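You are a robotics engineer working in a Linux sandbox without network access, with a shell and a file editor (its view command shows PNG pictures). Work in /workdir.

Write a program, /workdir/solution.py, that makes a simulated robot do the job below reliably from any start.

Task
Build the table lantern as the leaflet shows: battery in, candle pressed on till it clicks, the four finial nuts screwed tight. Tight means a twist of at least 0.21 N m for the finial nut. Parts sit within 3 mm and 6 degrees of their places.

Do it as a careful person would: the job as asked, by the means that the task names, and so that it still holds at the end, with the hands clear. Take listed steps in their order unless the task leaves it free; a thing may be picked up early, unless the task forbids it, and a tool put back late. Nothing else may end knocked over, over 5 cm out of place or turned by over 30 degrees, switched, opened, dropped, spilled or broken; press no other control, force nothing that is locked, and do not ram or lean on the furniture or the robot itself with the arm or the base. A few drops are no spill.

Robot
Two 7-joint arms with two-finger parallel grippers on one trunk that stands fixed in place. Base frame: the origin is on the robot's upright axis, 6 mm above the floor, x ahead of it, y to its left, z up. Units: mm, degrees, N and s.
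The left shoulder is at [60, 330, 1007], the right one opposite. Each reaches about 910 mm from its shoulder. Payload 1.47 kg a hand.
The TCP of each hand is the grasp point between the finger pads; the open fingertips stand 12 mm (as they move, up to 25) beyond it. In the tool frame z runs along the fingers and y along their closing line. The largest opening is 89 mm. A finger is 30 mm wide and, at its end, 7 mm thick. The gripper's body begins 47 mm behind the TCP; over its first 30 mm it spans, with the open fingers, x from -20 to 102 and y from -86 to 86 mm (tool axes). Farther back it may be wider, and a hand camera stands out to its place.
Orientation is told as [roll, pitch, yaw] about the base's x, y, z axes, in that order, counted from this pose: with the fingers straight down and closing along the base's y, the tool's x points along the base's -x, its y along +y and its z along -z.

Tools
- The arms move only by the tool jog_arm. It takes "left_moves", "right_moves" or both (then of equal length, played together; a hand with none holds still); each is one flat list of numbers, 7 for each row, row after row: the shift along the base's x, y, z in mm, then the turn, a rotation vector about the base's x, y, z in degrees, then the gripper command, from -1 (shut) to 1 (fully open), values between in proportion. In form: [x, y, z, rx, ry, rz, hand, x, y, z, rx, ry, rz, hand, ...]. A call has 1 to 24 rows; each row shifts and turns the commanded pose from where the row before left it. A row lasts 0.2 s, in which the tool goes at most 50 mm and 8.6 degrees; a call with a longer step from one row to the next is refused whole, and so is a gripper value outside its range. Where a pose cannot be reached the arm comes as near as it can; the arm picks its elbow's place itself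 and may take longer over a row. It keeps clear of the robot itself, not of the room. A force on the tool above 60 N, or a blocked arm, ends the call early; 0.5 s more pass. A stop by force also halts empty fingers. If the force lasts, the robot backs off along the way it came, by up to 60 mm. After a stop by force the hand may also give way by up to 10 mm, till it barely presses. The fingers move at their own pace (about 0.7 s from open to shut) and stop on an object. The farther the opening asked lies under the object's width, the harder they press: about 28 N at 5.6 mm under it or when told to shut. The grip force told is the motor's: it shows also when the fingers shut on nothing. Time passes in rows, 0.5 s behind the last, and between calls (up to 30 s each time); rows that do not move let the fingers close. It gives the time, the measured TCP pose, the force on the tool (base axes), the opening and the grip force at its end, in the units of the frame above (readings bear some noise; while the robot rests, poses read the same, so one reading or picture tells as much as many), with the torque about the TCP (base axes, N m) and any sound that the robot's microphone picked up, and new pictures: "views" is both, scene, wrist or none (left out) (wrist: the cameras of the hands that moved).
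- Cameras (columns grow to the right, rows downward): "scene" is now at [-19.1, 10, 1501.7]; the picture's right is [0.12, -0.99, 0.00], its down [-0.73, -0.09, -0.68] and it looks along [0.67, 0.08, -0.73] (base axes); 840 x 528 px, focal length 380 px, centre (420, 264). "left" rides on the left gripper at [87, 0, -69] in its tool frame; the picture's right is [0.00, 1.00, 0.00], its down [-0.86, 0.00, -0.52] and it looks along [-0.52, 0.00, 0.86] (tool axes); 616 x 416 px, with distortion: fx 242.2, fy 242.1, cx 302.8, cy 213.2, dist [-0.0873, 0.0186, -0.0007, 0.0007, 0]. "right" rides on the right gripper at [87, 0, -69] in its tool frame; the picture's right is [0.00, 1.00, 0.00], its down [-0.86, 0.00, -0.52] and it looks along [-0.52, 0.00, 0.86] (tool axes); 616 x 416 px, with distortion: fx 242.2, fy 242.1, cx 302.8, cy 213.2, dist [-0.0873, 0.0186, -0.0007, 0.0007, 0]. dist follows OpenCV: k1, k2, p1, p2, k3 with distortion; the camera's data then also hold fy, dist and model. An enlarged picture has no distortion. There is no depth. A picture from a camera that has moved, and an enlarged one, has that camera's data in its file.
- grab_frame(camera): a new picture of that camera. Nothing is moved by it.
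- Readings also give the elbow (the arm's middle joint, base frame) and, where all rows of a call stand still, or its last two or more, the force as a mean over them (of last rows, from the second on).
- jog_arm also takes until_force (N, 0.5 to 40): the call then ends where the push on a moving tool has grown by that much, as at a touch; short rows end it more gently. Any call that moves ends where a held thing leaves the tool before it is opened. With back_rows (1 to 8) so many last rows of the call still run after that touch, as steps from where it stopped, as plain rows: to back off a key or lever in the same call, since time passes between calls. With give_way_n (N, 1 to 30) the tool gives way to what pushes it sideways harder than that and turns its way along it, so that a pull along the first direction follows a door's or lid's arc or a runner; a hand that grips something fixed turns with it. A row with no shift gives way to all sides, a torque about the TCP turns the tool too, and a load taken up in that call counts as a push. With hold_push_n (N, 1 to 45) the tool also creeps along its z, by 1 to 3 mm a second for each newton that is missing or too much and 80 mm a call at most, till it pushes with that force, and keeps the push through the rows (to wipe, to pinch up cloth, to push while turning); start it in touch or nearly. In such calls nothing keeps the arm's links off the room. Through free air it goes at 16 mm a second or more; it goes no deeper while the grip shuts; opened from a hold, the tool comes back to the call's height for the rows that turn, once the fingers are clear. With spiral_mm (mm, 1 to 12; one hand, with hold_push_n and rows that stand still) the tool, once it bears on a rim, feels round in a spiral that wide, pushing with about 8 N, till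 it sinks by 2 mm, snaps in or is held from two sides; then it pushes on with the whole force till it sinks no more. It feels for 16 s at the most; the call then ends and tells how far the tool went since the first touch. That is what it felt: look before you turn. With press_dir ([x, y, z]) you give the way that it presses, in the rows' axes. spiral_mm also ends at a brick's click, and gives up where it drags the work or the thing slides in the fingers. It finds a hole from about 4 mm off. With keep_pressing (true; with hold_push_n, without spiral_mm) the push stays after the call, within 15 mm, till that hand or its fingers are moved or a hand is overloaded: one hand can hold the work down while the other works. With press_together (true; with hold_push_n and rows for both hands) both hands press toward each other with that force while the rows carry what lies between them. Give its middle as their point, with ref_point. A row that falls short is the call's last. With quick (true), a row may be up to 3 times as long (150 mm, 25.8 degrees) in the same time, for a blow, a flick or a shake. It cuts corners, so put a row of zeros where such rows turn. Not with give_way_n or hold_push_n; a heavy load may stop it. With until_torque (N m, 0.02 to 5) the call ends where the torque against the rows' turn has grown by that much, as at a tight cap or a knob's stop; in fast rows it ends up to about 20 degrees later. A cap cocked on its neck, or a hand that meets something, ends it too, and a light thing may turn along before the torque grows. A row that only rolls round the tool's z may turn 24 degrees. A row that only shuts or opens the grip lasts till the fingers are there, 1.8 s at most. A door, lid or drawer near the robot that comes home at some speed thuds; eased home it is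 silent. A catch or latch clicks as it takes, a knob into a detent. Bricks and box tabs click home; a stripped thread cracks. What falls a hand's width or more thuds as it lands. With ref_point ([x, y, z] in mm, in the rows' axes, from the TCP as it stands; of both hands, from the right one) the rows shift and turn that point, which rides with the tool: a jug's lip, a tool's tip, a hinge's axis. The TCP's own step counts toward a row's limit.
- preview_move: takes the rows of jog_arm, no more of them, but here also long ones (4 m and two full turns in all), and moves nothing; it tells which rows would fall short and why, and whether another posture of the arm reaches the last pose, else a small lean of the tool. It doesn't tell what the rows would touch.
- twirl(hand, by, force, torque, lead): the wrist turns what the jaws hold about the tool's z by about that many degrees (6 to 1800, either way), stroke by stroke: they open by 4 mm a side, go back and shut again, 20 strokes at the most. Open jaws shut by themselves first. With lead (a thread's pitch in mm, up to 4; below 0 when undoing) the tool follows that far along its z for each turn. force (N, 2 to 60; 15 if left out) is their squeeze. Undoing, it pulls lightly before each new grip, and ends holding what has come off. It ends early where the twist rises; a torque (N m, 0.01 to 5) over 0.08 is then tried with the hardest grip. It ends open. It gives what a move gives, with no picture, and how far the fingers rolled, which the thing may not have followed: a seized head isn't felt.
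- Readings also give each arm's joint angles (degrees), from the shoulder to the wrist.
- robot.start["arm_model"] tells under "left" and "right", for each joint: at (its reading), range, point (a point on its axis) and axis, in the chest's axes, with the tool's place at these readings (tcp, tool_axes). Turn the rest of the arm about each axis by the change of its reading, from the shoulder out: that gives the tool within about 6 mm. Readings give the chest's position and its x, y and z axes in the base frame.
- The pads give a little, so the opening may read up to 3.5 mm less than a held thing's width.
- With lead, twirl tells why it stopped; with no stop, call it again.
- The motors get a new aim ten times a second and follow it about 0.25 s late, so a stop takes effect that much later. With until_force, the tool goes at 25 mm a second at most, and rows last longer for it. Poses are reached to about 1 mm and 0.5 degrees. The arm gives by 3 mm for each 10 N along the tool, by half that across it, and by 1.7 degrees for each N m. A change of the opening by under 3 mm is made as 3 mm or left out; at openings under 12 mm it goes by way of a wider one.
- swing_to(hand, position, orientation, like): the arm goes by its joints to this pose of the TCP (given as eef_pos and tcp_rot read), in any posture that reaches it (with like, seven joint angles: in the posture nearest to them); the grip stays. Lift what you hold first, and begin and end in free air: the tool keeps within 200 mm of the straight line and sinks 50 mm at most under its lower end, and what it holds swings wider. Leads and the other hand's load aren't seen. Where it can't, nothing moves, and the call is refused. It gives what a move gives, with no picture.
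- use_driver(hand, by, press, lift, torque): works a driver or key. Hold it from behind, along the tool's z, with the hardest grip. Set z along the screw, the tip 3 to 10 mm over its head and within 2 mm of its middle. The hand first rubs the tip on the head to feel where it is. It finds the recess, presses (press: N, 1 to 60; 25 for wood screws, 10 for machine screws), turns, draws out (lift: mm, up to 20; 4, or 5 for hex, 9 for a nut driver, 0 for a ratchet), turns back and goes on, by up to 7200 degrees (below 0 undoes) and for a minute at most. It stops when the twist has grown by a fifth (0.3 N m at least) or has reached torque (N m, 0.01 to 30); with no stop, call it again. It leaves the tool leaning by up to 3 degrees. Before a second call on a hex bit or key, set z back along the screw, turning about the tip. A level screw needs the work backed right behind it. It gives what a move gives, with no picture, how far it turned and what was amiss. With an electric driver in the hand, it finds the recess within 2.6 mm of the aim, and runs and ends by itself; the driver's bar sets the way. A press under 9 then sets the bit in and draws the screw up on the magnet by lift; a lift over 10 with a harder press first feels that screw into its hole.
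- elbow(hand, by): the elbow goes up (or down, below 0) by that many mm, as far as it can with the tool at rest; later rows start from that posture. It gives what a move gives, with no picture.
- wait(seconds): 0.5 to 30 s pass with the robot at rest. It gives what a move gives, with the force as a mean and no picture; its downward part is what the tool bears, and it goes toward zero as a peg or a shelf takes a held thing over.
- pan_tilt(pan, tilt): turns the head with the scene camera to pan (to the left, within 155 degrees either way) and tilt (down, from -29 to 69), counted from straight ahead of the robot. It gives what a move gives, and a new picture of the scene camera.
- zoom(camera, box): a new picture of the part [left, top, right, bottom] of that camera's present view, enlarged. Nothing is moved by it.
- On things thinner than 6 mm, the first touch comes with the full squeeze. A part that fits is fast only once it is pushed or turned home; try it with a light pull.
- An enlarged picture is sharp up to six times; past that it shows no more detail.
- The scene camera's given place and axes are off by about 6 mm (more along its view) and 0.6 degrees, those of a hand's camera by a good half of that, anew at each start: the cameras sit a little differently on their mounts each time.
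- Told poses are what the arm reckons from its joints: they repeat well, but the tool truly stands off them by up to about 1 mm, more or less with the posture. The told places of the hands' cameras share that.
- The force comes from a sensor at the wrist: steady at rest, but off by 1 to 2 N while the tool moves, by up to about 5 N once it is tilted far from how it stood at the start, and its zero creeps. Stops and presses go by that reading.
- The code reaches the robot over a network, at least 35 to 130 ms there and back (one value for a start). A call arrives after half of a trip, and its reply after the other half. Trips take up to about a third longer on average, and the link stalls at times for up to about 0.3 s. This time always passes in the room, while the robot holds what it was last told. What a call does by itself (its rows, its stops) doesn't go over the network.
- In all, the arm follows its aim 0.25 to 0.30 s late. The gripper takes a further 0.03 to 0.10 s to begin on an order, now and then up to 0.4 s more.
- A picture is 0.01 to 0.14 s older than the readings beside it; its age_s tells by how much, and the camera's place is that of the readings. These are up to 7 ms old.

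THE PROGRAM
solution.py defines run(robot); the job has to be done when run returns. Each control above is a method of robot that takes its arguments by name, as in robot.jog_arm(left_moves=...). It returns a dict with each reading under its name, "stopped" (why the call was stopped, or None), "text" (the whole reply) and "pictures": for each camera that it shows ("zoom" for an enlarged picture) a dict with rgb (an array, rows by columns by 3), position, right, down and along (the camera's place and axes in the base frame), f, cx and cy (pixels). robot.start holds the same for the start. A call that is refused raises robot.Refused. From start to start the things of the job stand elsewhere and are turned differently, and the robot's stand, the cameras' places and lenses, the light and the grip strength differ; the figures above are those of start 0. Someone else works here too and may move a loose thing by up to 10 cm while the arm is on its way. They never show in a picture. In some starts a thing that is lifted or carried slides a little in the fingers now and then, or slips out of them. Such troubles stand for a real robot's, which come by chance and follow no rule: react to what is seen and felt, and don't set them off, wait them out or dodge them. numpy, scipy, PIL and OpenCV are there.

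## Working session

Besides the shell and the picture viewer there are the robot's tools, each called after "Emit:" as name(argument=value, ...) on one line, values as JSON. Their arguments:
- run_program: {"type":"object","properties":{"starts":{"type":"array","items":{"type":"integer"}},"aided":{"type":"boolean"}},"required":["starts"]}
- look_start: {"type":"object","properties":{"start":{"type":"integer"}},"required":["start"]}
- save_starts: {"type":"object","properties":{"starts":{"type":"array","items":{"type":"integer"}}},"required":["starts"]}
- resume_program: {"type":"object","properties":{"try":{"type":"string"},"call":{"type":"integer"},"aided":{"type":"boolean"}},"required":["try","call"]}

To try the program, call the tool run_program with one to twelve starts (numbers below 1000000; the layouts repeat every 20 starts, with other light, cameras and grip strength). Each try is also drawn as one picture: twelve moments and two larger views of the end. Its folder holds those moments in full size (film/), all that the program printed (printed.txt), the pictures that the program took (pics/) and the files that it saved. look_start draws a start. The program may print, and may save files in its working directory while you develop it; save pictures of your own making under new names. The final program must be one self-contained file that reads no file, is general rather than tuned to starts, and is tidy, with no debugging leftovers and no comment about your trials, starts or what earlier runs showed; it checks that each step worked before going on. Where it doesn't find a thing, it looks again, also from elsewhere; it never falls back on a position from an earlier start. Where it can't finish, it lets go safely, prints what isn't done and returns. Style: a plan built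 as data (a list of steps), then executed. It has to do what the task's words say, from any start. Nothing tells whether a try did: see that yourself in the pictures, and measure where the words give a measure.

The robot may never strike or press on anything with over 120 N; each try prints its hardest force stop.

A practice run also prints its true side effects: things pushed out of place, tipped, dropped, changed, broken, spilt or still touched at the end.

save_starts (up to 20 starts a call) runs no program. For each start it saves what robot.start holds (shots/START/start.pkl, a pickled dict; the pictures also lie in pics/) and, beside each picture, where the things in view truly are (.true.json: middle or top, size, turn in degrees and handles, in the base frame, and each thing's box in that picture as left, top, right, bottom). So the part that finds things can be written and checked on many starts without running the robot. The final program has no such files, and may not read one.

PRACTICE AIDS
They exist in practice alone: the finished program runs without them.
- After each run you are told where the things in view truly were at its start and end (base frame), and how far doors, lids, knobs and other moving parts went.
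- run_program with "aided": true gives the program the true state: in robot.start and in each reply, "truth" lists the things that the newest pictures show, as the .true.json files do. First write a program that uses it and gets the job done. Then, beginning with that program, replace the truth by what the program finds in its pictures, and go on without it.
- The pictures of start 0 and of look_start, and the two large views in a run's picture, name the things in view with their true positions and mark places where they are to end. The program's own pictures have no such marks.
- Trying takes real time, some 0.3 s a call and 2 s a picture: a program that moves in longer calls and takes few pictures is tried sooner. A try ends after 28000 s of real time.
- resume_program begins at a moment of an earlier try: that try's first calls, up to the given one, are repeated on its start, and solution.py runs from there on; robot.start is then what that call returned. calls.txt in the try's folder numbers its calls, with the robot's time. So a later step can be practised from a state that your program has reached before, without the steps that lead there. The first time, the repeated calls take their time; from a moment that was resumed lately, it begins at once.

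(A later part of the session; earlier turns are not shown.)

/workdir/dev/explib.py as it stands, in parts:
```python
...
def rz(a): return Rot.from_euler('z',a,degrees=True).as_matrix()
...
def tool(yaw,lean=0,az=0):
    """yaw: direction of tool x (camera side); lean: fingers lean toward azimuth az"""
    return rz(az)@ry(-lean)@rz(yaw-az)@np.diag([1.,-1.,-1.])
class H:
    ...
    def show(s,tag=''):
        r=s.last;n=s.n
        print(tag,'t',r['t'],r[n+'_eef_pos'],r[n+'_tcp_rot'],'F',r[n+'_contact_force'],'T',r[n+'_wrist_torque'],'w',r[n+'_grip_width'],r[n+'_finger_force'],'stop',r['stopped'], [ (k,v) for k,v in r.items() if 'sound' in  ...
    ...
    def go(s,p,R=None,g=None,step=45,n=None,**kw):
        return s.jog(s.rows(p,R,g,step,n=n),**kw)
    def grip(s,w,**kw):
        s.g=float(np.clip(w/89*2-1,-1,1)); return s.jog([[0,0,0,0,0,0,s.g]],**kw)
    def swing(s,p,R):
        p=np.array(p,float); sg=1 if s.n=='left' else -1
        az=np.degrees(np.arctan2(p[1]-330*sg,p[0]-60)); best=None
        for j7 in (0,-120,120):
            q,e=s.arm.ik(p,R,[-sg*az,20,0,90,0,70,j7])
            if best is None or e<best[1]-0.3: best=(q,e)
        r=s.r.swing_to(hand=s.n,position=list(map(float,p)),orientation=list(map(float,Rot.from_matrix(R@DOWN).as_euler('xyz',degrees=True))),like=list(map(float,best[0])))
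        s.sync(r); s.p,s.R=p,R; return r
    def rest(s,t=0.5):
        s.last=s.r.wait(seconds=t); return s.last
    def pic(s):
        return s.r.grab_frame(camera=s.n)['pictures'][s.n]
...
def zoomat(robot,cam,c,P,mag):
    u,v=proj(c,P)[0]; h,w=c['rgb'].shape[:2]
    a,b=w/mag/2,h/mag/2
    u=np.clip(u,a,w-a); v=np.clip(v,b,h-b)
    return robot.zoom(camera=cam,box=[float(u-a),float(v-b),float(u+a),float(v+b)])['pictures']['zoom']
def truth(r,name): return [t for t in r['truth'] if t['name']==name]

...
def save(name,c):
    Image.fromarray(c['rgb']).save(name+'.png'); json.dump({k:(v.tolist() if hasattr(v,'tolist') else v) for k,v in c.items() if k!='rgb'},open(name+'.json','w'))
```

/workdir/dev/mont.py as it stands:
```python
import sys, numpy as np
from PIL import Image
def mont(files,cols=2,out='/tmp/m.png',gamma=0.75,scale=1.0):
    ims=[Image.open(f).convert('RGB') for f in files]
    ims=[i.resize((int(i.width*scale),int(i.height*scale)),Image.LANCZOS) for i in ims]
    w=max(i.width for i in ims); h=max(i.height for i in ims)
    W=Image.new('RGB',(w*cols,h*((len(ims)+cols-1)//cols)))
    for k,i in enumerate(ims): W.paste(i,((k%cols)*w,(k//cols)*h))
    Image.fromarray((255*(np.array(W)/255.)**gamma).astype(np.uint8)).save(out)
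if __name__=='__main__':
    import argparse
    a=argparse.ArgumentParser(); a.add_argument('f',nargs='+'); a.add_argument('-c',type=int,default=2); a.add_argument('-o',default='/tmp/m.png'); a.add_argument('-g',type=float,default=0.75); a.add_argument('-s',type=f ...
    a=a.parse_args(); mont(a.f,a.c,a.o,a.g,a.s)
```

View /tmp/g.png

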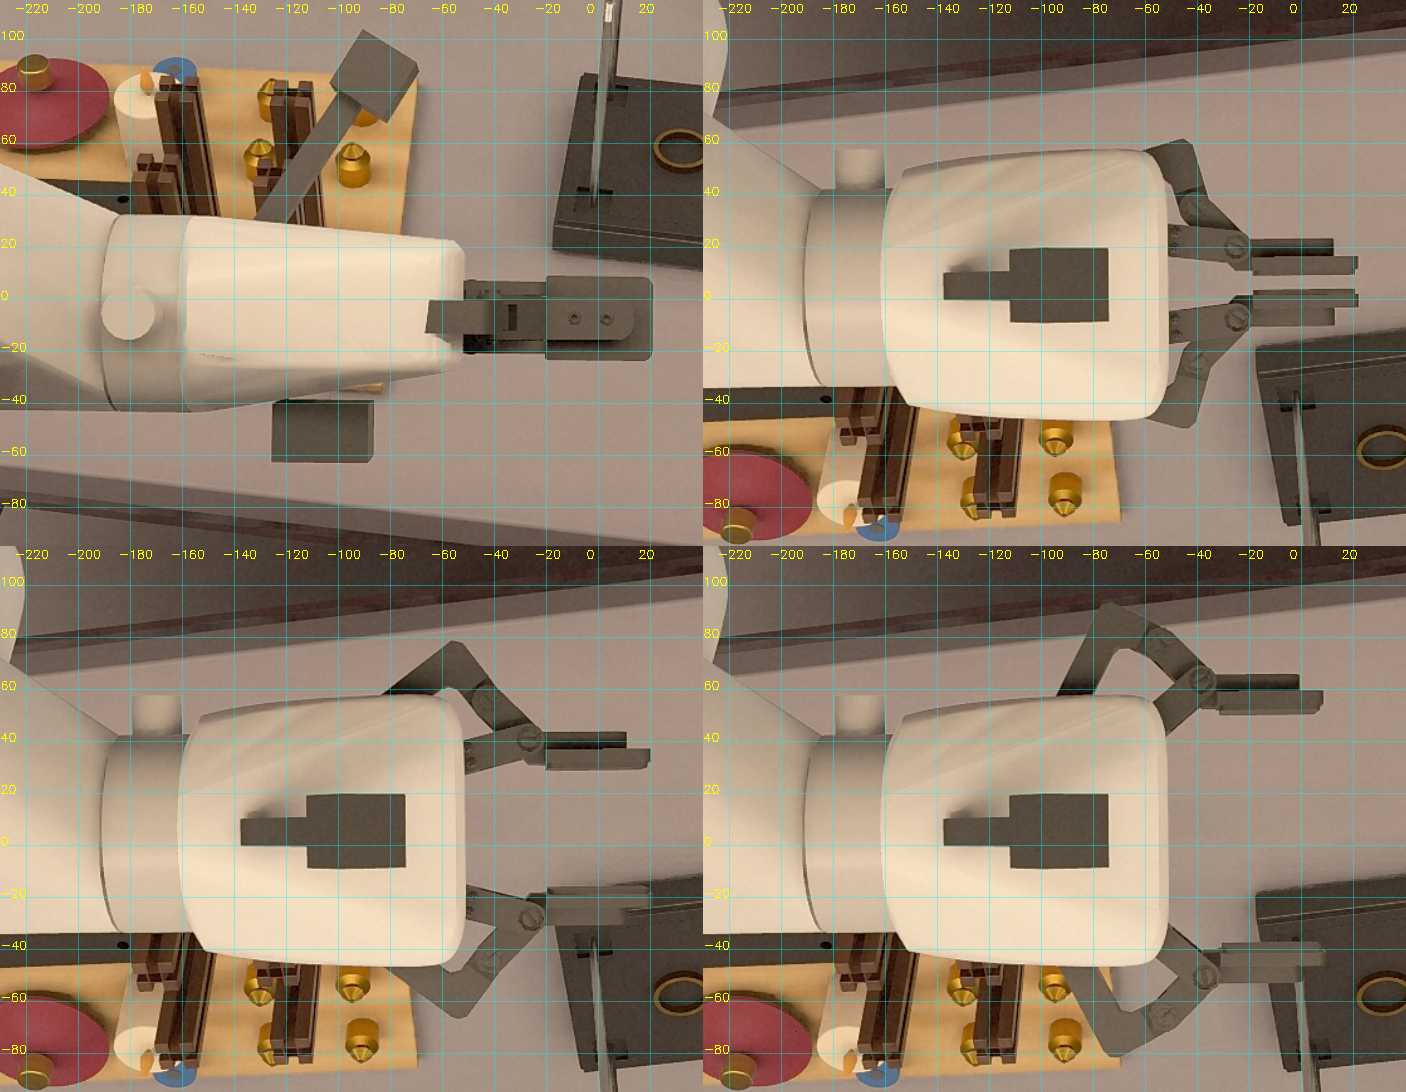

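View /tmp/m.png

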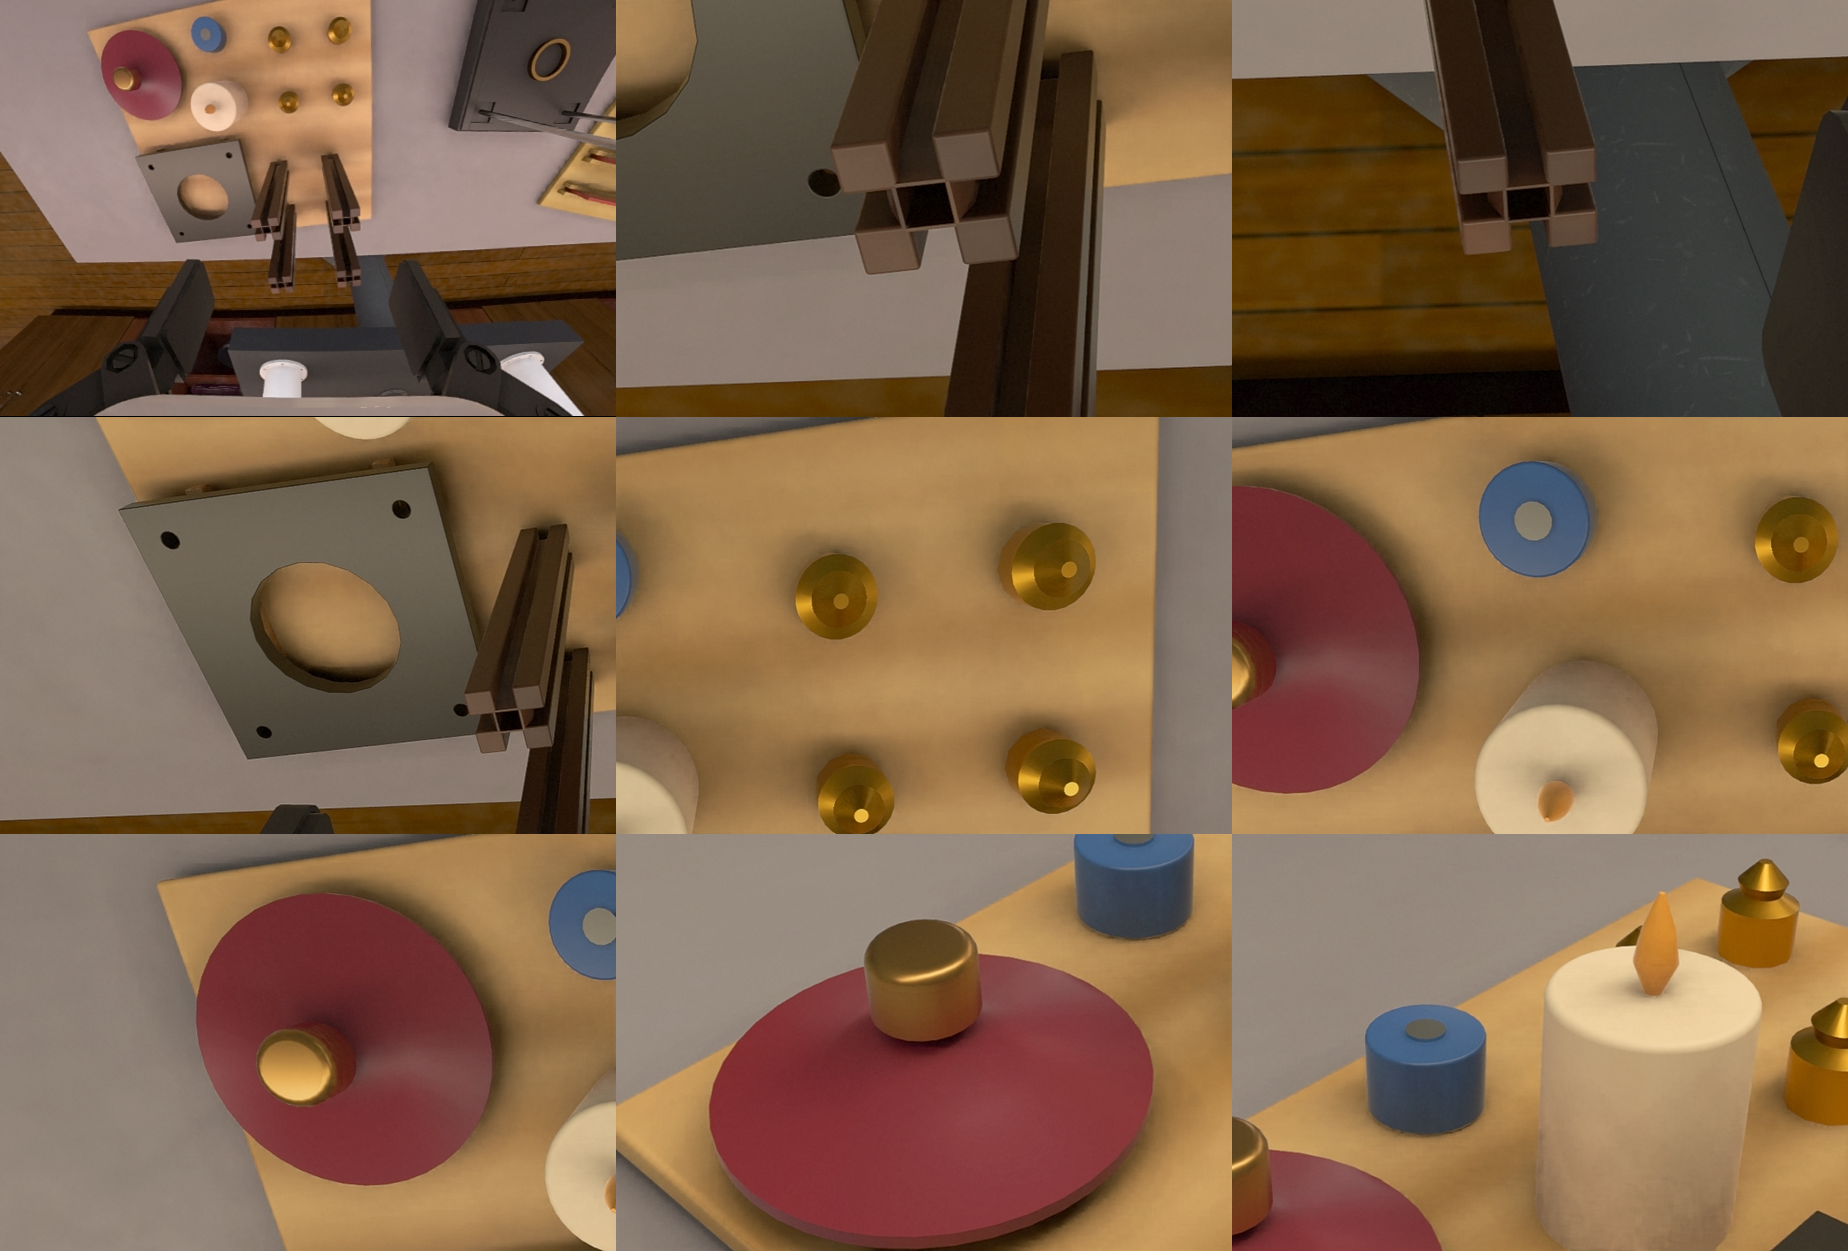

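```bash
cd /workdir; cat > dev/e3.py <<'EOF'
def run(robot):
    L=H(robot,'left'); Rr=H(robot,'right')
    t0=time.time()
    b=truth(robot.start,'lantern base')[0]; c=np.array(b['centre']); zt=b['foot_top_z'][0]; yaw=b['yaw']+90
    g=c+rz(yaw)@[-52,0,0]; g[2]=zt+80
    R=tool(yaw,58,yaw); g=g+R[:,2]*5
    L.swing(g-R[:,2]*70+[0,0,140],R); L.grip(52)
    r=L.go(g-R[:,2]*70,step=25); L.show('pre')
    L.go(g,step=10,until_force=5,views='wrist'); L.show('at')
    for w in (62,66,70,74,78):
        L.grip(w); L.show('open %d'%w)
    L.pic()
    tgt=np.array([575,35,0])+[-52,0,0]; tgt[2]=zt+80; R2=tool(0,58,0); tgt=tgt+R2[:,2]*5
    p0=L.p.copy()
    for k in (0.1,0.5,1):
        r=L.go(p0+(tgt-p0)*k,R2,step=10,views='both'); L.show('drag'); print(truth(r,'lantern base'))
    L.grip(52); L.show('shut'); L.go(L.p-R2[:,2]*70,step=15); L.go(L.p+[0,0,140])
    r=L.rest(); c=truth(robot.grab_frame(camera='scene'),'lantern base')[0]; print(c); c=np.array(c['centre']); c[2]=zt
    print('time',time.time()-t0)
    L.grip(89)
    k=0
    for yaw,lean,az,off in ((0,0,0,(0,0,260)),(90,0,0,(0,0,260)),(-90,0,0,(0,0,260)),(-170,0,0,(-30,0,260)),(-30,40,-30,(-30,20,250)),(-30,75,-30,(-130,75,230))):
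        R=tool(yaw,lean,az)
        L.swing(c+off,R); L.rest(); L.show('view'); cam=L.pic()
        for tag,P,m in (('all',c+[0,0,110],1.6),('low',c+[0,0,28],2.6),('ring',c+[0,0,30],6),('tip',c+[-52,52,180],6)):
            if tag in('ring','tip') and k not in (0,4,5): continue
            z=zoomat(robot,'left',cam,P,m); z['tcp']=L.last['left_eef_pos']; z['rot']=L.last['left_tcp_rot']; save('base%d_%s'%(k,tag),z)
        k+=1
    L.swing([400,400,1100],tool(0))
    sc=robot.grab_frame(camera='scene')['pictures']['scene']
    save('base_scene',zoomat(robot,'scene',sc,c+[0,0,90],4.5))
    sk=truth(robot.start,'skirt board'); m=np.mean([t['centre'] for t in sk],0); y=sk[0]['yaw']+90
    for k,(yaw,off) in enumerate(((90,(0,-40,200)),(0,(-30,-60,200)),(-90,(0,-40,200)))):
        Rr.swing(m+rz(y)@off,tool(y+yaw)); Rr.rest(); cam=Rr.pic()
        save('rack%d_all'%k,zoomat(robot,'right',cam,m+rz(y)@[0,-60,20],1.5))
        save('rack%d_near'%k,zoomat(robot,'right',cam,m+rz(y)@[25,20,0],5))
    print('time',time.time()-t0)
EOF
cat dev/explib.py dev/e3.py > solution.py
```

```text
(no output)
```

Emit:
run_program(starts=[7], aided=true)

```text
start 7: the program crashed; ended at 27 s after 20 calls; force stops 0; side effects: none; picture: runs/008_start7/film.png
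truly, at the start (base frame, mm): lantern base middle [766.0, 23.0, 844.0], turned -89.0 degrees; lantern battery middle [783.0, 373.0, 770.0], turned -82.0 degrees; grooved post middle [635.0, 308.0, 830.0], turned -82.0 degrees; skirt board middle [603.0, -153.0, 778.0], turned -101.0 degrees; lattice panel middle [579.0, -274.0, 809.0], turned -101.0 degrees; grooved post middle [644.0, 243.0, 830.0], turned -82.0 degrees; skirt board middle [652.0, -162.0, 778.0], turned -101.0 degrees; lattice panel middle [628.0, -284.0, 809.0], turned -101.0 degrees; grooved post middle [571.0, 299.0, 830.0], turned -82.0 degrees; skirt board middle [701.0, -172.0, 778.0], turned -101.0 degrees; lattice panel middle [678.0, -293.0, 809.0], turned -101.0 degrees; grooved post middle [579.0, 235.0, 830.0], turned -82.0 degrees; skirt board middle [750.0, -181.0, 778.0], turned -101.0 degrees; lattice panel middle [727.0, -303.0, 809.0], turned -101.0 degrees; top frame middle [601.0, 412.0, 773.0], turned -82.0 degrees; lantern roof middle [746.0, 456.0, 782.0], turned -82.0 degrees
truly, at the end (base frame, mm): lantern base middle [765.0, 23.0, 844.0], turned -89.0 degrees; lantern battery middle [783.0, 373.0, 770.0], turned -82.0 degrees; grooved post middle [635.0, 308.0, 830.0], turned -82.0 degrees; skirt board middle [603.0, -153.0, 778.0], turned -101.0 degrees; lattice panel middle [579.0, -274.0, 809.0], turned -101.0 degrees; grooved post middle [644.0, 243.0, 830.0], turned -82.0 degrees; skirt board middle [652.0, -162.0, 778.0], turned -101.0 degrees; lattice panel middle [628.0, -284.0, 809.0], turned -101.0 degrees; grooved post middle [571.0, 299.0, 830.0], turned -82.0 degrees; skirt board middle [701.0, -172.0, 778.0], turned -101.0 degrees; lattice panel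 middle [678.0, -293.0, 809.0], turned -101.0 degrees; grooved post middle [579.0, 235.0, 830.0], turned -82.0 degrees; skirt board middle [750.0, -181.0, 778.0], turned -101.0 degrees; lattice panel middle [727.0, -303.0, 809.0], turned -101.0 degrees; top frame middle [601.0, 412.0, 773.0], turned -82.0 degrees; finial nut middle [718.0, 294.0, 774.0], turned -82.0 degrees
 t 10.5 [718.1, 22.4, 827.8] [-0.2, 57.8, -179.1] F [0.1, -0.1, -0.5] T [0.02, -0.08, 0.0] w 62.0 0.1 stop None []
open 66 t 11.5 [718.1, 22.3, 827.8] [-0.2, 57.8, -179.1] F [0.0, 0.0, -0.3] T [0.02, -0.07, 0.0] w 66.0 0.1 stop None []
open 70 t 12.4 [718.1, 22.3, 827.8] [-0.2, 57.8, -179.1] F [0.0, -0.2, -0.4] T [0.02, -0.07, 0.01] w 70.0 0.1 stop None []
open 74 t 13.8 [718.4, 22.3, 827.6] [-0.2, 57.8, -179.1] F [1.0, -0.7, -0.8] T [0.03, -0.06, 0.01] w 71.6 0.1 stop None []
open 78 t 14.9 [718.9, 22.3, 827.3] [-0.3, 57.7, -179.1] F [2.2, -1.8, -1.2] T [0.05, -0.02, 0.1] w 74.8 0.0 stop None []
drag t 16.1 [699.3, 23.0, 827.1] [-0.5, 58.1, 179.7] F [0.6, 0.0, -0.7] T [0.02, -0.07, 0.0] w 77.5 0.1 stop None []
[{'name': 'lantern base', 'centre': [765.0, 23.0, 844.0], 'size': [150.0, 150.0, 188.0], 'yaw': -89.0, 'tilt': 0, 'foot_top_z': [750.0, 938.0]}]
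drag t 18.3 [621.9, 28.2, 827.0] [-0.4, 58.1, 179.7] F [0.0, -0.3, -0.4] T [0.04, -0.07, 0.03] w 77.5 0.1 stop None []
[{'name': 'lantern base', 'centre': [765.0, 23.0, 844.0], 'size': [150.0, 150.0, 188.0], 'yaw': -89.0, 'tilt': 0, 'foot_top_z': [750.0, 938.0]}]
drag t 20.9 [525.9, 34.1, 827.5] [-0.4, 58.1, 179.7] F [0.2, 0.0, -0.1] T [0.02, -0.04, -0.01] w 77.5 0.1 stop None []
[{'name': 'lantern base', 'centre': [765.0, 23.0, 844.0], 'size': [150.0, 150.0, 188.0], 'yaw': -89.0, 'tilt': 0, 'foot_top_z': [750.0, 938.0]}]
shut t 21.9 [525.9, 34.1, 827.4] [-0.4, 58.1, 179.7] F [0.1, 0.1, -0.1] T [0.01, -0.03, -0.02] w 51.6 0.0 stop None []
{'name': 'lantern base', 'centre': [765.0, 23.0, 844.0], 'size': [150.0, 150.0, 188.0], 'yaw': -89.0, 'tilt': 0, 'foot_top_z': [750.0, 938.0]}
time 20.159741640090942
Traceback (most recent call last):
  File "solution.py", line 118, in run
    L.swing(c+off,R); L.rest(); L.show('view'); cam=L.pic()
    ~~~~~~~^^^^^^^^^
  File "solution.py", line 69, in swing
    r=s.r.swing_to(hand=s.n,position=list(map(float,p)),orientation=list(map(float,Rot.from_matrix(R@DOWN).as_euler('xyz',degrees=True))),like=list(map(float,best[0])))
Refused: it found no way there; nothing moved
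```

```bash
cd /workdir; sed -i 's/for w in (62,66,70,74,78):/for w in (70,80,85,89):/; s/g=g+R\[:,2\]\*5/g=g+R[:,2]*2/; s/tgt=tgt+R2\[:,2\]\*5/tgt=tgt+R2[:,2]*2/; s/for k in (0.1,0.5,1):/for k in (0.04,0.1,0.5,1):/' dev/e3.py; cat dev/explib.py dev/e3.py > solution.py
```

```text
(no output)
```

Emit:
run_program(starts=[7], aided=true)

```text
start 7: the program crashed; ended at 27 s after 20 calls; force stops 0; side effects: none; picture: runs/009_start7/film.png
truly, at the start (base frame, mm): lantern base middle [766.0, 23.0, 844.0], turned -89.0 degrees; lantern battery middle [783.0, 373.0, 770.0], turned -82.0 degrees; grooved post middle [635.0, 308.0, 830.0], turned -82.0 degrees; skirt board middle [603.0, -153.0, 778.0], turned -101.0 degrees; lattice panel middle [579.0, -274.0, 809.0], turned -101.0 degrees; grooved post middle [644.0, 243.0, 830.0], turned -82.0 degrees; skirt board middle [652.0, -162.0, 778.0], turned -101.0 degrees; lattice panel middle [628.0, -284.0, 809.0], turned -101.0 degrees; grooved post middle [571.0, 299.0, 830.0], turned -82.0 degrees; skirt board middle [701.0, -172.0, 778.0], turned -101.0 degrees; lattice panel middle [678.0, -293.0, 809.0], turned -101.0 degrees; grooved post middle [579.0, 235.0, 830.0], turned -82.0 degrees; skirt board middle [750.0, -181.0, 778.0], turned -101.0 degrees; lattice panel middle [727.0, -303.0, 809.0], turned -101.0 degrees; top frame middle [601.0, 412.0, 773.0], turned -82.0 degrees; lantern roof middle [746.0, 456.0, 782.0], turned -82.0 degrees
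truly, at the end (base frame, mm): lantern base middle [766.0, 23.0, 844.0], turned -89.0 degrees; lantern battery middle [783.0, 373.0, 770.0], turned -82.0 degrees; grooved post middle [635.0, 308.0, 830.0], turned -82.0 degrees; skirt board middle [603.0, -153.0, 778.0], turned -101.0 degrees; lattice panel middle [579.0, -274.0, 809.0], turned -101.0 degrees; grooved post middle [644.0, 243.0, 830.0], turned -82.0 degrees; skirt board middle [652.0, -162.0, 778.0], turned -101.0 degrees; lattice panel middle [628.0, -284.0, 809.0], turned -101.0 degrees; grooved post middle [571.0, 299.0, 830.0], turned -82.0 degrees; skirt board middle [701.0, -172.0, 778.0], turned -101.0 degrees; lattice panel middle [678.0, -293.0, 809.0], turned -101.0 degrees; grooved post middle [579.0, 235.0, 830.0], turned -82.0 degrees; skirt board middle [750.0, -181.0, 778.0], turned -101.0 degrees; lattice panel middle [727.0, -303.0, 809.0], turned -101.0 degrees; top frame middle [601.0, 412.0, 773.0], turned -82.0 degrees; finial nut middle [718.0, 294.0, 774.0], turned -82.0 degrees
28.2] [0.3, 57.9, -178.6] F [4.4, -1.0, -3.1] T [0.02, -0.03, 0.04] w 77.2 0.1 stop None []
open 85 t 13.2 [717.3, 21.6, 827.4] [0.2, 57.9, -178.8] F [-0.5, -0.4, -2.1] T [0.04, -0.07, -0.02] w 84.4 0.1 stop None []
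open 89 t 14.1 [716.8, 21.5, 827.3] [0.1, 57.8, -178.9] F [-1.4, -0.5, -3.9] T [0.05, -0.13, 0.01] w 88.8 0.0 stop None []
drag t 15.0 [709.1, 21.9, 831.1] [0.3, 58.1, -179.8] F [0.3, -1.1, 1.3] T [0.03, -0.09, -0.11] w 89.7 0.1 stop None []
[{'name': 'lantern base', 'centre': [766.0, 23.0, 844.0], 'size': [150.0, 150.0, 188.0], 'yaw': -89.0, 'tilt': 0, 'foot_top_z': [750.0, 938.0]}]
drag t 15.9 [697.6, 23.4, 829.2] [0.1, 57.9, -179.8] F [2.0, 0.2, 0.4] T [0.04, -0.01, -0.02] w 88.4 0.1 stop None []
[{'name': 'lantern base', 'centre': [766.0, 23.0, 844.0], 'size': [150.0, 150.0, 188.0], 'yaw': -89.0, 'tilt': 0, 'foot_top_z': [750.0, 938.0]}]
drag t 18.1 [619.8, 27.9, 829.3] [0.1, 57.9, -179.9] F [-0.1, -0.2, -0.7] T [0.03, -0.12, 0.02] w 88.8 0.1 stop None []
[{'name': 'lantern base', 'centre': [766.0, 23.0, 844.0], 'size': [150.0, 150.0, 188.0], 'yaw': -89.0, 'tilt': 0, 'foot_top_z': [750.0, 938.0]}]
drag t 20.8 [523.5, 33.5, 829.5] [0.1, 57.9, -179.9] F [0.1, -0.3, -0.6] T [0.05, -0.09, 0.03] w 88.8 0.0 stop None []
[{'name': 'lantern base', 'centre': [766.0, 23.0, 844.0], 'size': [150.0, 150.0, 188.0], 'yaw': -89.0, 'tilt': 0, 'foot_top_z': [750.0, 938.0]}]
shut t 22.0 [523.5, 33.6, 829.4] [0.1, 57.9, -179.9] F [0.0, -0.3, -0.5] T [0.05, -0.1, 0.03] w 52.0 0.1 stop None []
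{'name': 'lantern base', 'centre': [766.0, 23.0, 844.0], 'size': [150.0, 150.0, 188.0], 'yaw': -89.0, 'tilt': 0, 'foot_top_z': [750.0, 938.0]}
time 21.708592653274536
Traceback (most recent call last):
  File "solution.py", line 118, in run
    L.swing(c+off,R); L.rest(); L.show('view'); cam=L.pic()
    ~~~~~~~^^^^^^^^^
  File "solution.py", line 69, in swing
    r=s.r.swing_to(hand=s.n,position=list(map(float,p)),orientation=list(map(float,Rot.from_matrix(R@DOWN).as_euler('xyz',degrees=True))),like=list(map(float,best[0])))
Refused: it found no way there; nothing moved
```

```bash
cd /workdir; d=$(ls -d runs/*start7 | tail -1); head -12 $d/printed.txt | cut -c1-200; ls $d/pics | grep png | head -8
```

```text
pre t 6.0 [656.9, 21.1, 867.1] [0.5, 58.2, -178.5] F [0.4, -0.5, -0.1] T [0.06, -0.02, 0.06] w 52.0 0.0 stop None []
at t 9.4 [715.7, 21.6, 829.4] [0.3, 58.0, -178.6] F [0.3, -0.2, -0.4] T [0.03, -0.06, 0.01] w 52.0 0.1 stop None []
open 70 t 10.4 [715.6, 22.1, 829.3] [0.3, 58.0, -178.6] F [0.4, 0.8, -0.3] T [0.02, -0.03, 0.0] w 69.6 0.1 stop None []
open 80 t 11.6 [717.3, 22.3, 828.2] [0.3, 57.9, -178.6] F [4.4, -1.0, -3.1] T [0.02, -0.03, 0.04] w 77.2 0.1 stop None []
open 85 t 13.2 [717.3, 21.6, 827.4] [0.2, 57.9, -178.8] F [-0.5, -0.4, -2.1] T [0.04, -0.07, -0.02] w 84.4 0.1 stop None []
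open 89 t 14.1 [716.8, 21.5, 827.3] [0.1, 57.8, -178.9] F [-1.4, -0.5, -3.9] T [0.05, -0.13, 0.01] w 88.8 0.0 stop None []
drag t 15.0 [709.1, 21.9, 831.1] [0.3, 58.1, -179.8] F [0.3, -1.1, 1.3] T [0.03, -0.09, -0.11] w 89.7 0.1 stop None []
[{'name': 'lantern base', 'centre': [766.0, 23.0, 844.0], 'size': [150.0, 150.0, 188.0], 'yaw': -89.0, 'tilt': 0, 'foot_top_z': [750.0, 938.0]}]
drag t 15.9 [697.6, 23.4, 829.2] [0.1, 57.9, -179.8] F [2.0, 0.2, 0.4] T [0.04, -0.01, -0.02] w 88.4 0.1 stop None []
[{'name': 'lantern base', 'centre': [766.0, 23.0, 844.0], 'size': [150.0, 150.0, 188.0], 'yaw': -89.0, 'tilt': 0, 'foot_top_z': [750.0, 938.0]}]
drag t 18.1 [619.8, 27.9, 829.3] [0.1, 57.9, -179.9] F [-0.1, -0.2, -0.7] T [0.03, -0.12, 0.02] w 88.8 0.1 stop None []
[{'name': 'lantern base', 'centre': [766.0, 23.0, 844.0], 'size': [150.0, 150.0, 188.0], 'yaw': -89.0, 'tilt': 0, 'foot_top_z': [750.0, 938.0]}]
000_left.png
000_right.png
000_scene.png
005_left.png
011_left.png
012_left.png
012_scene.png
013_left.png
```

```bash
cd /workdir/runs/009_start7/pics; python3 ../../../dev/mont.py 005_left.png 011_left.png 012_left.png 013_left.png -c 2 -g 0.6
```

```text
(no output)
```

View /tmp/m.png

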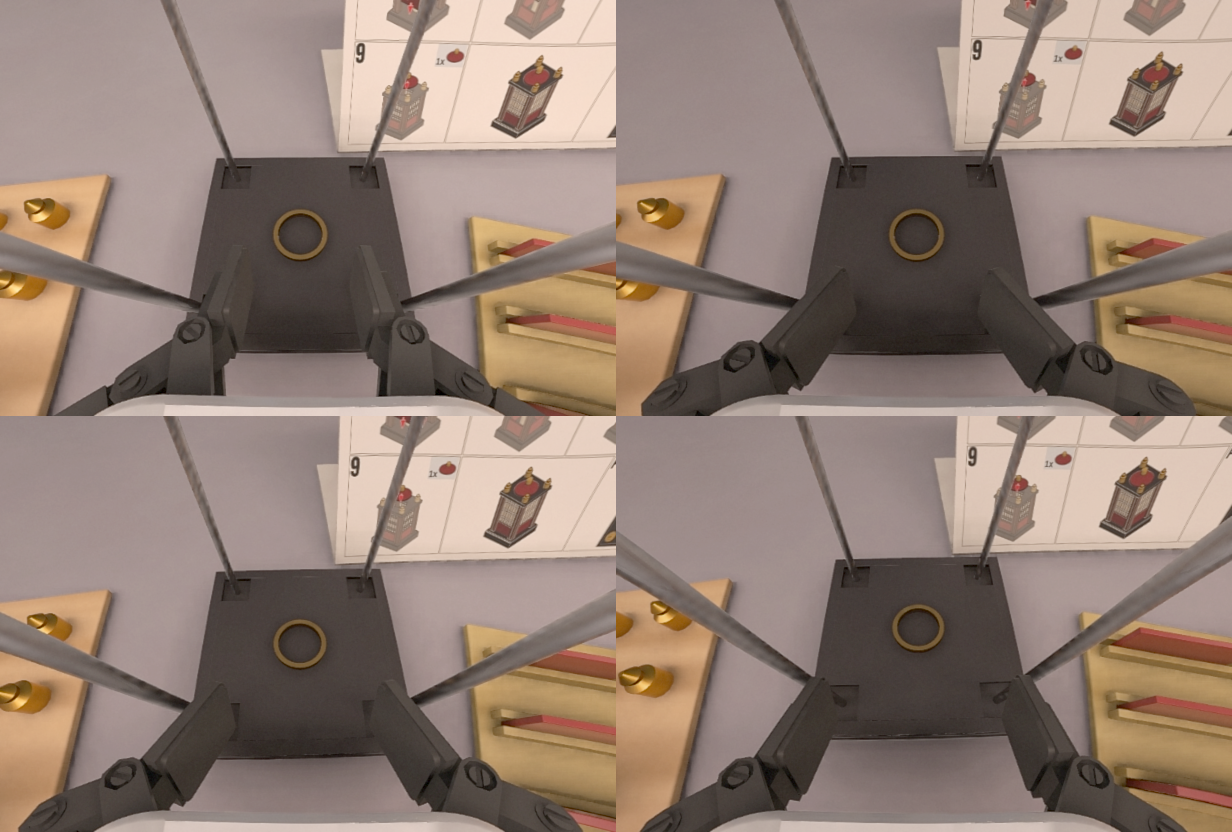

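```bash
cd /workdir; python3 - <<'EOF'
s=open('dev/e3.py').read()
a=s.index("    g=c+rz(yaw)@[-52,0,0]"); b=s.index("    r=L.rest(); c=truth")
s=s[:a]+'''    goal=np.array([575,35,0.]); first=True
    for k in range(8):
        b=truth(robot.grab_frame(camera='scene'),'lantern base')[0]; c=np.array(b['centre']); yaw=b['yaw']+90; c[2]=0
        errs={s:(goal+[-52,52*s,0])-(c+rz(yaw)@[-52,52*s,0]) for s in (1,-1)}
        s=max(errs,key=lambda s:np.linalg.norm(errs[s])); e=errs[s]; n=np.linalg.norm(e); print('base',c,yaw,s,e)
        if n<10: break
        e=e*min(1,(n-np.linalg.norm(errs[-s])+45)/n)
        az=0 if s>0 else -15
        R=tool(az,62,az); g=c+rz(yaw)@[-52,52*s,0]+[0,0,zt+68]-R[:,2]*10
        back=rz(az)@[-55,0,15]
        if first: L.swing(g+back+[0,0,140],R); L.grip(35); first=False
        L.go(g+back,R,step=25); L.go(g,step=12,until_force=5); L.show('at')
        L.grip(0); L.show('grip'); L.go(L.p+e,step=10); L.show('drag'); L.grip(35); L.go(L.p+back,step=20)
    L.go(L.p+[0,0,180])
'''+s[b:]
open('dev/e3.py','w').write(s)
EOF
cat dev/explib.py dev/e3.py > solution.py
```

```text
(no output)
```

Emit:
run_program(starts=[7], aided=true)

```text
start 7: the program ran to its end; ended at 116 s after 103 calls; force stops 0; side effects: none; picture: runs/010_start7/film.png
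truly, at the start (base frame, mm): lantern base middle [766.0, 23.0, 844.0], turned -89.0 degrees; lantern battery middle [783.0, 373.0, 770.0], turned -82.0 degrees; grooved post middle [635.0, 308.0, 830.0], turned -82.0 degrees; skirt board middle [603.0, -153.0, 778.0], turned -101.0 degrees; lattice panel middle [579.0, -274.0, 809.0], turned -101.0 degrees; grooved post middle [644.0, 243.0, 830.0], turned -82.0 degrees; skirt board middle [652.0, -162.0, 778.0], turned -101.0 degrees; lattice panel middle [628.0, -284.0, 809.0], turned -101.0 degrees; grooved post middle [571.0, 299.0, 830.0], turned -82.0 degrees; skirt board middle [701.0, -172.0, 778.0], turned -101.0 degrees; lattice panel middle [678.0, -293.0, 809.0], turned -101.0 degrees; grooved post middle [579.0, 235.0, 830.0], turned -82.0 degrees; skirt board middle [750.0, -181.0, 778.0], turned -101.0 degrees; lattice panel middle [727.0, -303.0, 809.0], turned -101.0 degrees; top frame middle [601.0, 412.0, 773.0], turned -82.0 degrees; lantern roof middle [746.0, 456.0, 782.0], turned -82.0 degrees
truly, at the end (base frame, mm): lantern base middle [575.0, 34.0, 844.0], turned -92.0 degrees; lantern battery middle [783.0, 373.0, 770.0], turned -82.0 degrees; grooved post middle [635.0, 308.0, 830.0], turned -82.0 degrees; skirt board middle [603.0, -153.0, 778.0], turned -101.0 degrees; lattice panel middle [579.0, -274.0, 809.0], turned -101.0 degrees; grooved post middle [644.0, 243.0, 830.0], turned -82.0 degrees; skirt board middle [652.0, -162.0, 778.0], turned -101.0 degrees; lattice panel middle [628.0, -284.0, 809.0], turned -101.0 degrees; grooved post middle [571.0, 299.0, 830.0], turned -82.0 degrees; skirt board middle [701.0, -172.0, 778.0], turned -101.0 degrees; lattice panel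 middle [678.0, -293.0, 809.0], turned -101.0 degrees; grooved post middle [579.0, 235.0, 830.0], turned -82.0 degrees; skirt board middle [750.0, -181.0, 778.0], turned -101.0 degrees; lattice panel middle [727.0, -303.0, 809.0], turned -101.0 degrees; top frame middle [601.0, 412.0, 773.0], turned -82.0 degrees; lantern roof middle [746.0, 456.0, 782.0], turned -82.0 degrees
3.4] [-0.3, 62.0, 164.8] F [0.2, -0.3, -0.4] T [0.01, -0.06, 0.01] w 34.8 0.2 stop None []
grip t 30.3 [643.2, -21.1, 823.2] [-0.2, 62.0, 164.7] F [-0.2, -1.2, -0.3] T [0.02, 0.01, -0.04] w 5.6 27.0 stop None []
drag t 32.1 [589.1, -14.1, 821.2] [-0.4, 61.9, 165.1] F [6.2, 2.3, -0.7] T [-0.11, -0.17, 0.03] w 5.6 27.3 stop None []
base [660.  26.   0.] -9.0 1 [-93.77   1.51   0.  ]
at t 39.3 [608.3, 86.4, 823.3] [-0.1, 61.8, 179.8] F [0.1, -0.4, -0.9] T [0.04, -0.14, 0.04] w 34.8 0.1 stop None []
grip t 40.5 [608.2, 85.9, 823.1] [0.0, 61.8, 179.8] F [-0.1, -1.0, -0.6] T [-0.01, -0.13, -0.03] w 5.6 27.7 stop None []
drag t 42.5 [547.9, 86.2, 821.2] [0.2, 62.0, -180.0] F [4.7, -1.9, -1.0] T [0.04, -0.23, 0.0] w 5.6 27.4 stop None []
base [620.  41.   0.] 8.0 -1 [-52.74   0.73   0.  ]
at t 49.3 [567.0, -14.3, 822.0] [-0.3, 62.0, 164.8] F [0.2, -0.3, -0.4] T [0.02, -0.07, 0.02] w 34.8 0.0 stop None []
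grip t 50.5 [567.3, -14.5, 823.0] [-0.2, 62.0, 164.9] F [0.4, -0.1, -0.5] T [-0.17, -0.34, -0.05] w 5.6 27.6 stop None []
drag t 52.3 [516.6, -11.1, 821.4] [-0.4, 61.9, 165.0] F [4.8, 2.0, -0.5] T [0.08, -0.05, 0.02] w 5.6 28.1 stop None []
base [586.  31.   0.] -7.0 1 [-17.72  -1.95   0.  ]
at t 59.4 [531.9, 89.8, 822.8] [-0.1, 61.9, 179.8] F [0.4, -0.7, -0.7] T [0.07, -0.1, 0.1] w 34.8 0.0 stop None []
grip t 60.5 [531.7, 89.3, 822.8] [0.0, 61.9, 179.9] F [0.5, -1.2, -0.8] T [0.02, -0.05, 0.03] w 5.6 27.2 stop None []
drag t 61.5 [516.1, 88.4, 822.1] [0.0, 62.1, -179.9] F [5.1, -0.5, -0.7] T [-0.05, -0.21, 0.02] w 5.6 27.7 stop None []
base [575.  34.   0.] -2.0 1 [-1.85 -0.78  0.  ]
{'name': 'lantern base', 'centre': [575.0, 34.0, 844.0], 'size': [150.0, 150.0, 188.0], 'yaw': -92.0, 'tilt': 0, 'foot_top_z': [750.0, 938.0]}
time 51.56542992591858
view t 72.5 [575.3, 34.0, 1009.8] [0.1, 0.1, 180.0] F [0.1, -0.3, -0.5] T [0.04, 0.0, 0.01] w 88.4 0.1 stop None []
view t 77.0 [575.2, 33.9, 1010.4] [0.2, -0.1, -90.2] F [0.1, -0.2, -0.8] T [0.02, 0.02, 0.01] w 88.4 0.1 stop None []
view t 82.8 [574.9, 34.0, 1010.0] [0.1, -0.1, 90.1] F [0.3, 0.1, -0.6] T [-0.01, 0.03, 0.01] w 88.4 0.1 stop None []
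view t 86.7 [545.3, 33.9, 1009.7] [-0.1, 0.2, 10.1] F [0.2, -0.5, -1.0] T [0.07, 0.03, 0.01] w 88.4 0.0 stop None []
view t 91.6 [545.2, 53.7, 1000.2] [-0.4, 39.9, 149.9] F [0.3, -0.2, -0.4] T [0.01, -0.03, 0.0] w 88.4 0.1 stop None []
view t 96.2 [444.7, 108.7, 979.7] [0.0, 75.0, 149.8] F [0.5, -0.6, -0.6] T [-0.01, -0.1, 0.04] w 88.4 0.1 stop None []
time 102.1219379901886
```

```bash
cd /workdir; d=$(ls -d runs/*start7 | tail -1); grep -e ^base -e ^drag $d/printed.txt | cut -c1-200; ls $d
```

```text
base [766.  23.   0.] 1.0 -1 [-191.92   12.9     0.  ]
drag t 11.8 [662.6, -20.0, 821.2] [-0.4, 62.0, 165.1] F [5.0, 1.9, -0.6] T [0.08, -0.13, 0.05] w 5.6 28.0 stop None []
base [736.  18.   0.] -10.0 1 [-170.82    8.76    0.  ]
drag t 22.0 [623.7, 80.0, 820.9] [0.0, 61.9, -180.0] F [4.9, -2.5, -0.8] T [0.04, -0.12, -0.02] w 5.6 27.9 stop None []
base [697.  34.   0.] 7.0 -1 [-128.72    6.95    0.  ]
drag t 32.1 [589.1, -14.1, 821.2] [-0.4, 61.9, 165.1] F [6.2, 2.3, -0.7] T [-0.11, -0.17, 0.03] w 5.6 27.3 stop None []
base [660.  26.   0.] -9.0 1 [-93.77   1.51   0.  ]
drag t 42.5 [547.9, 86.2, 821.2] [0.2, 62.0, -180.0] F [4.7, -1.9, -1.0] T [0.04, -0.23, 0.0] w 5.6 27.4 stop None []
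base [620.  41.   0.] 8.0 -1 [-52.74   0.73   0.  ]
drag t 52.3 [516.6, -11.1, 821.4] [-0.4, 61.9, 165.0] F [4.8, 2.0, -0.5] T [0.08, -0.05, 0.02] w 5.6 28.1 stop None []
base [586.  31.   0.] -7.0 1 [-17.72  -1.95   0.  ]
drag t 61.5 [516.1, 88.4, 822.1] [0.0, 62.1, -179.9] F [5.1, -0.5, -0.7] T [-0.05, -0.21, 0.02] w 5.6 27.7 stop None []
base [575.  34.   0.] -2.0 1 [-1.85 -0.78  0.  ]
base0_all.json
base0_all.png
base0_low.json
base0_low.png
base0_ring.json
base0_ring.png
base0_tip.json
base0_tip.png
base1_all.json
base1_all.png
base1_low.json
base1_low.png
base2_all.json
base2_all.png
base2_low.json
base2_low.png
base3_all.json
base3_all.png
base3_low.json
base3_low.png
base4_all.json
base4_all.png
base4_low.json
base4_low.png
base4_ring.json
base4_ring.png
base4_tip.json
base4_tip.png
base5_all.json
base5_all.png
base5_low.json
base5_low.png
base5_ring.json
base5_ring.png
base5_tip.json
base5_tip.png
base_scene.json
base_scene.png
calls.txt
film
film.png
pics
printed.txt
rack0_all.json
rack0_all.png
rack0_near.json
rack0_near.png
rack1_all.json
rack1_all.png
rack1_near.json
rack1_near.png
rack2_all.json
rack2_all.png
rack2_near.json
rack2_near.png
solution.py
```

```bash
cd /workdir/runs/010_start7; python3 ../../dev/mont.py base0_all.png base1_low.png base4_ring.png base5_all.png base5_tip.png base5_low.png rack0_all.png rack0_near.png rack1_all.png -c 3 -g 0.65
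```

```text
(no output)
```

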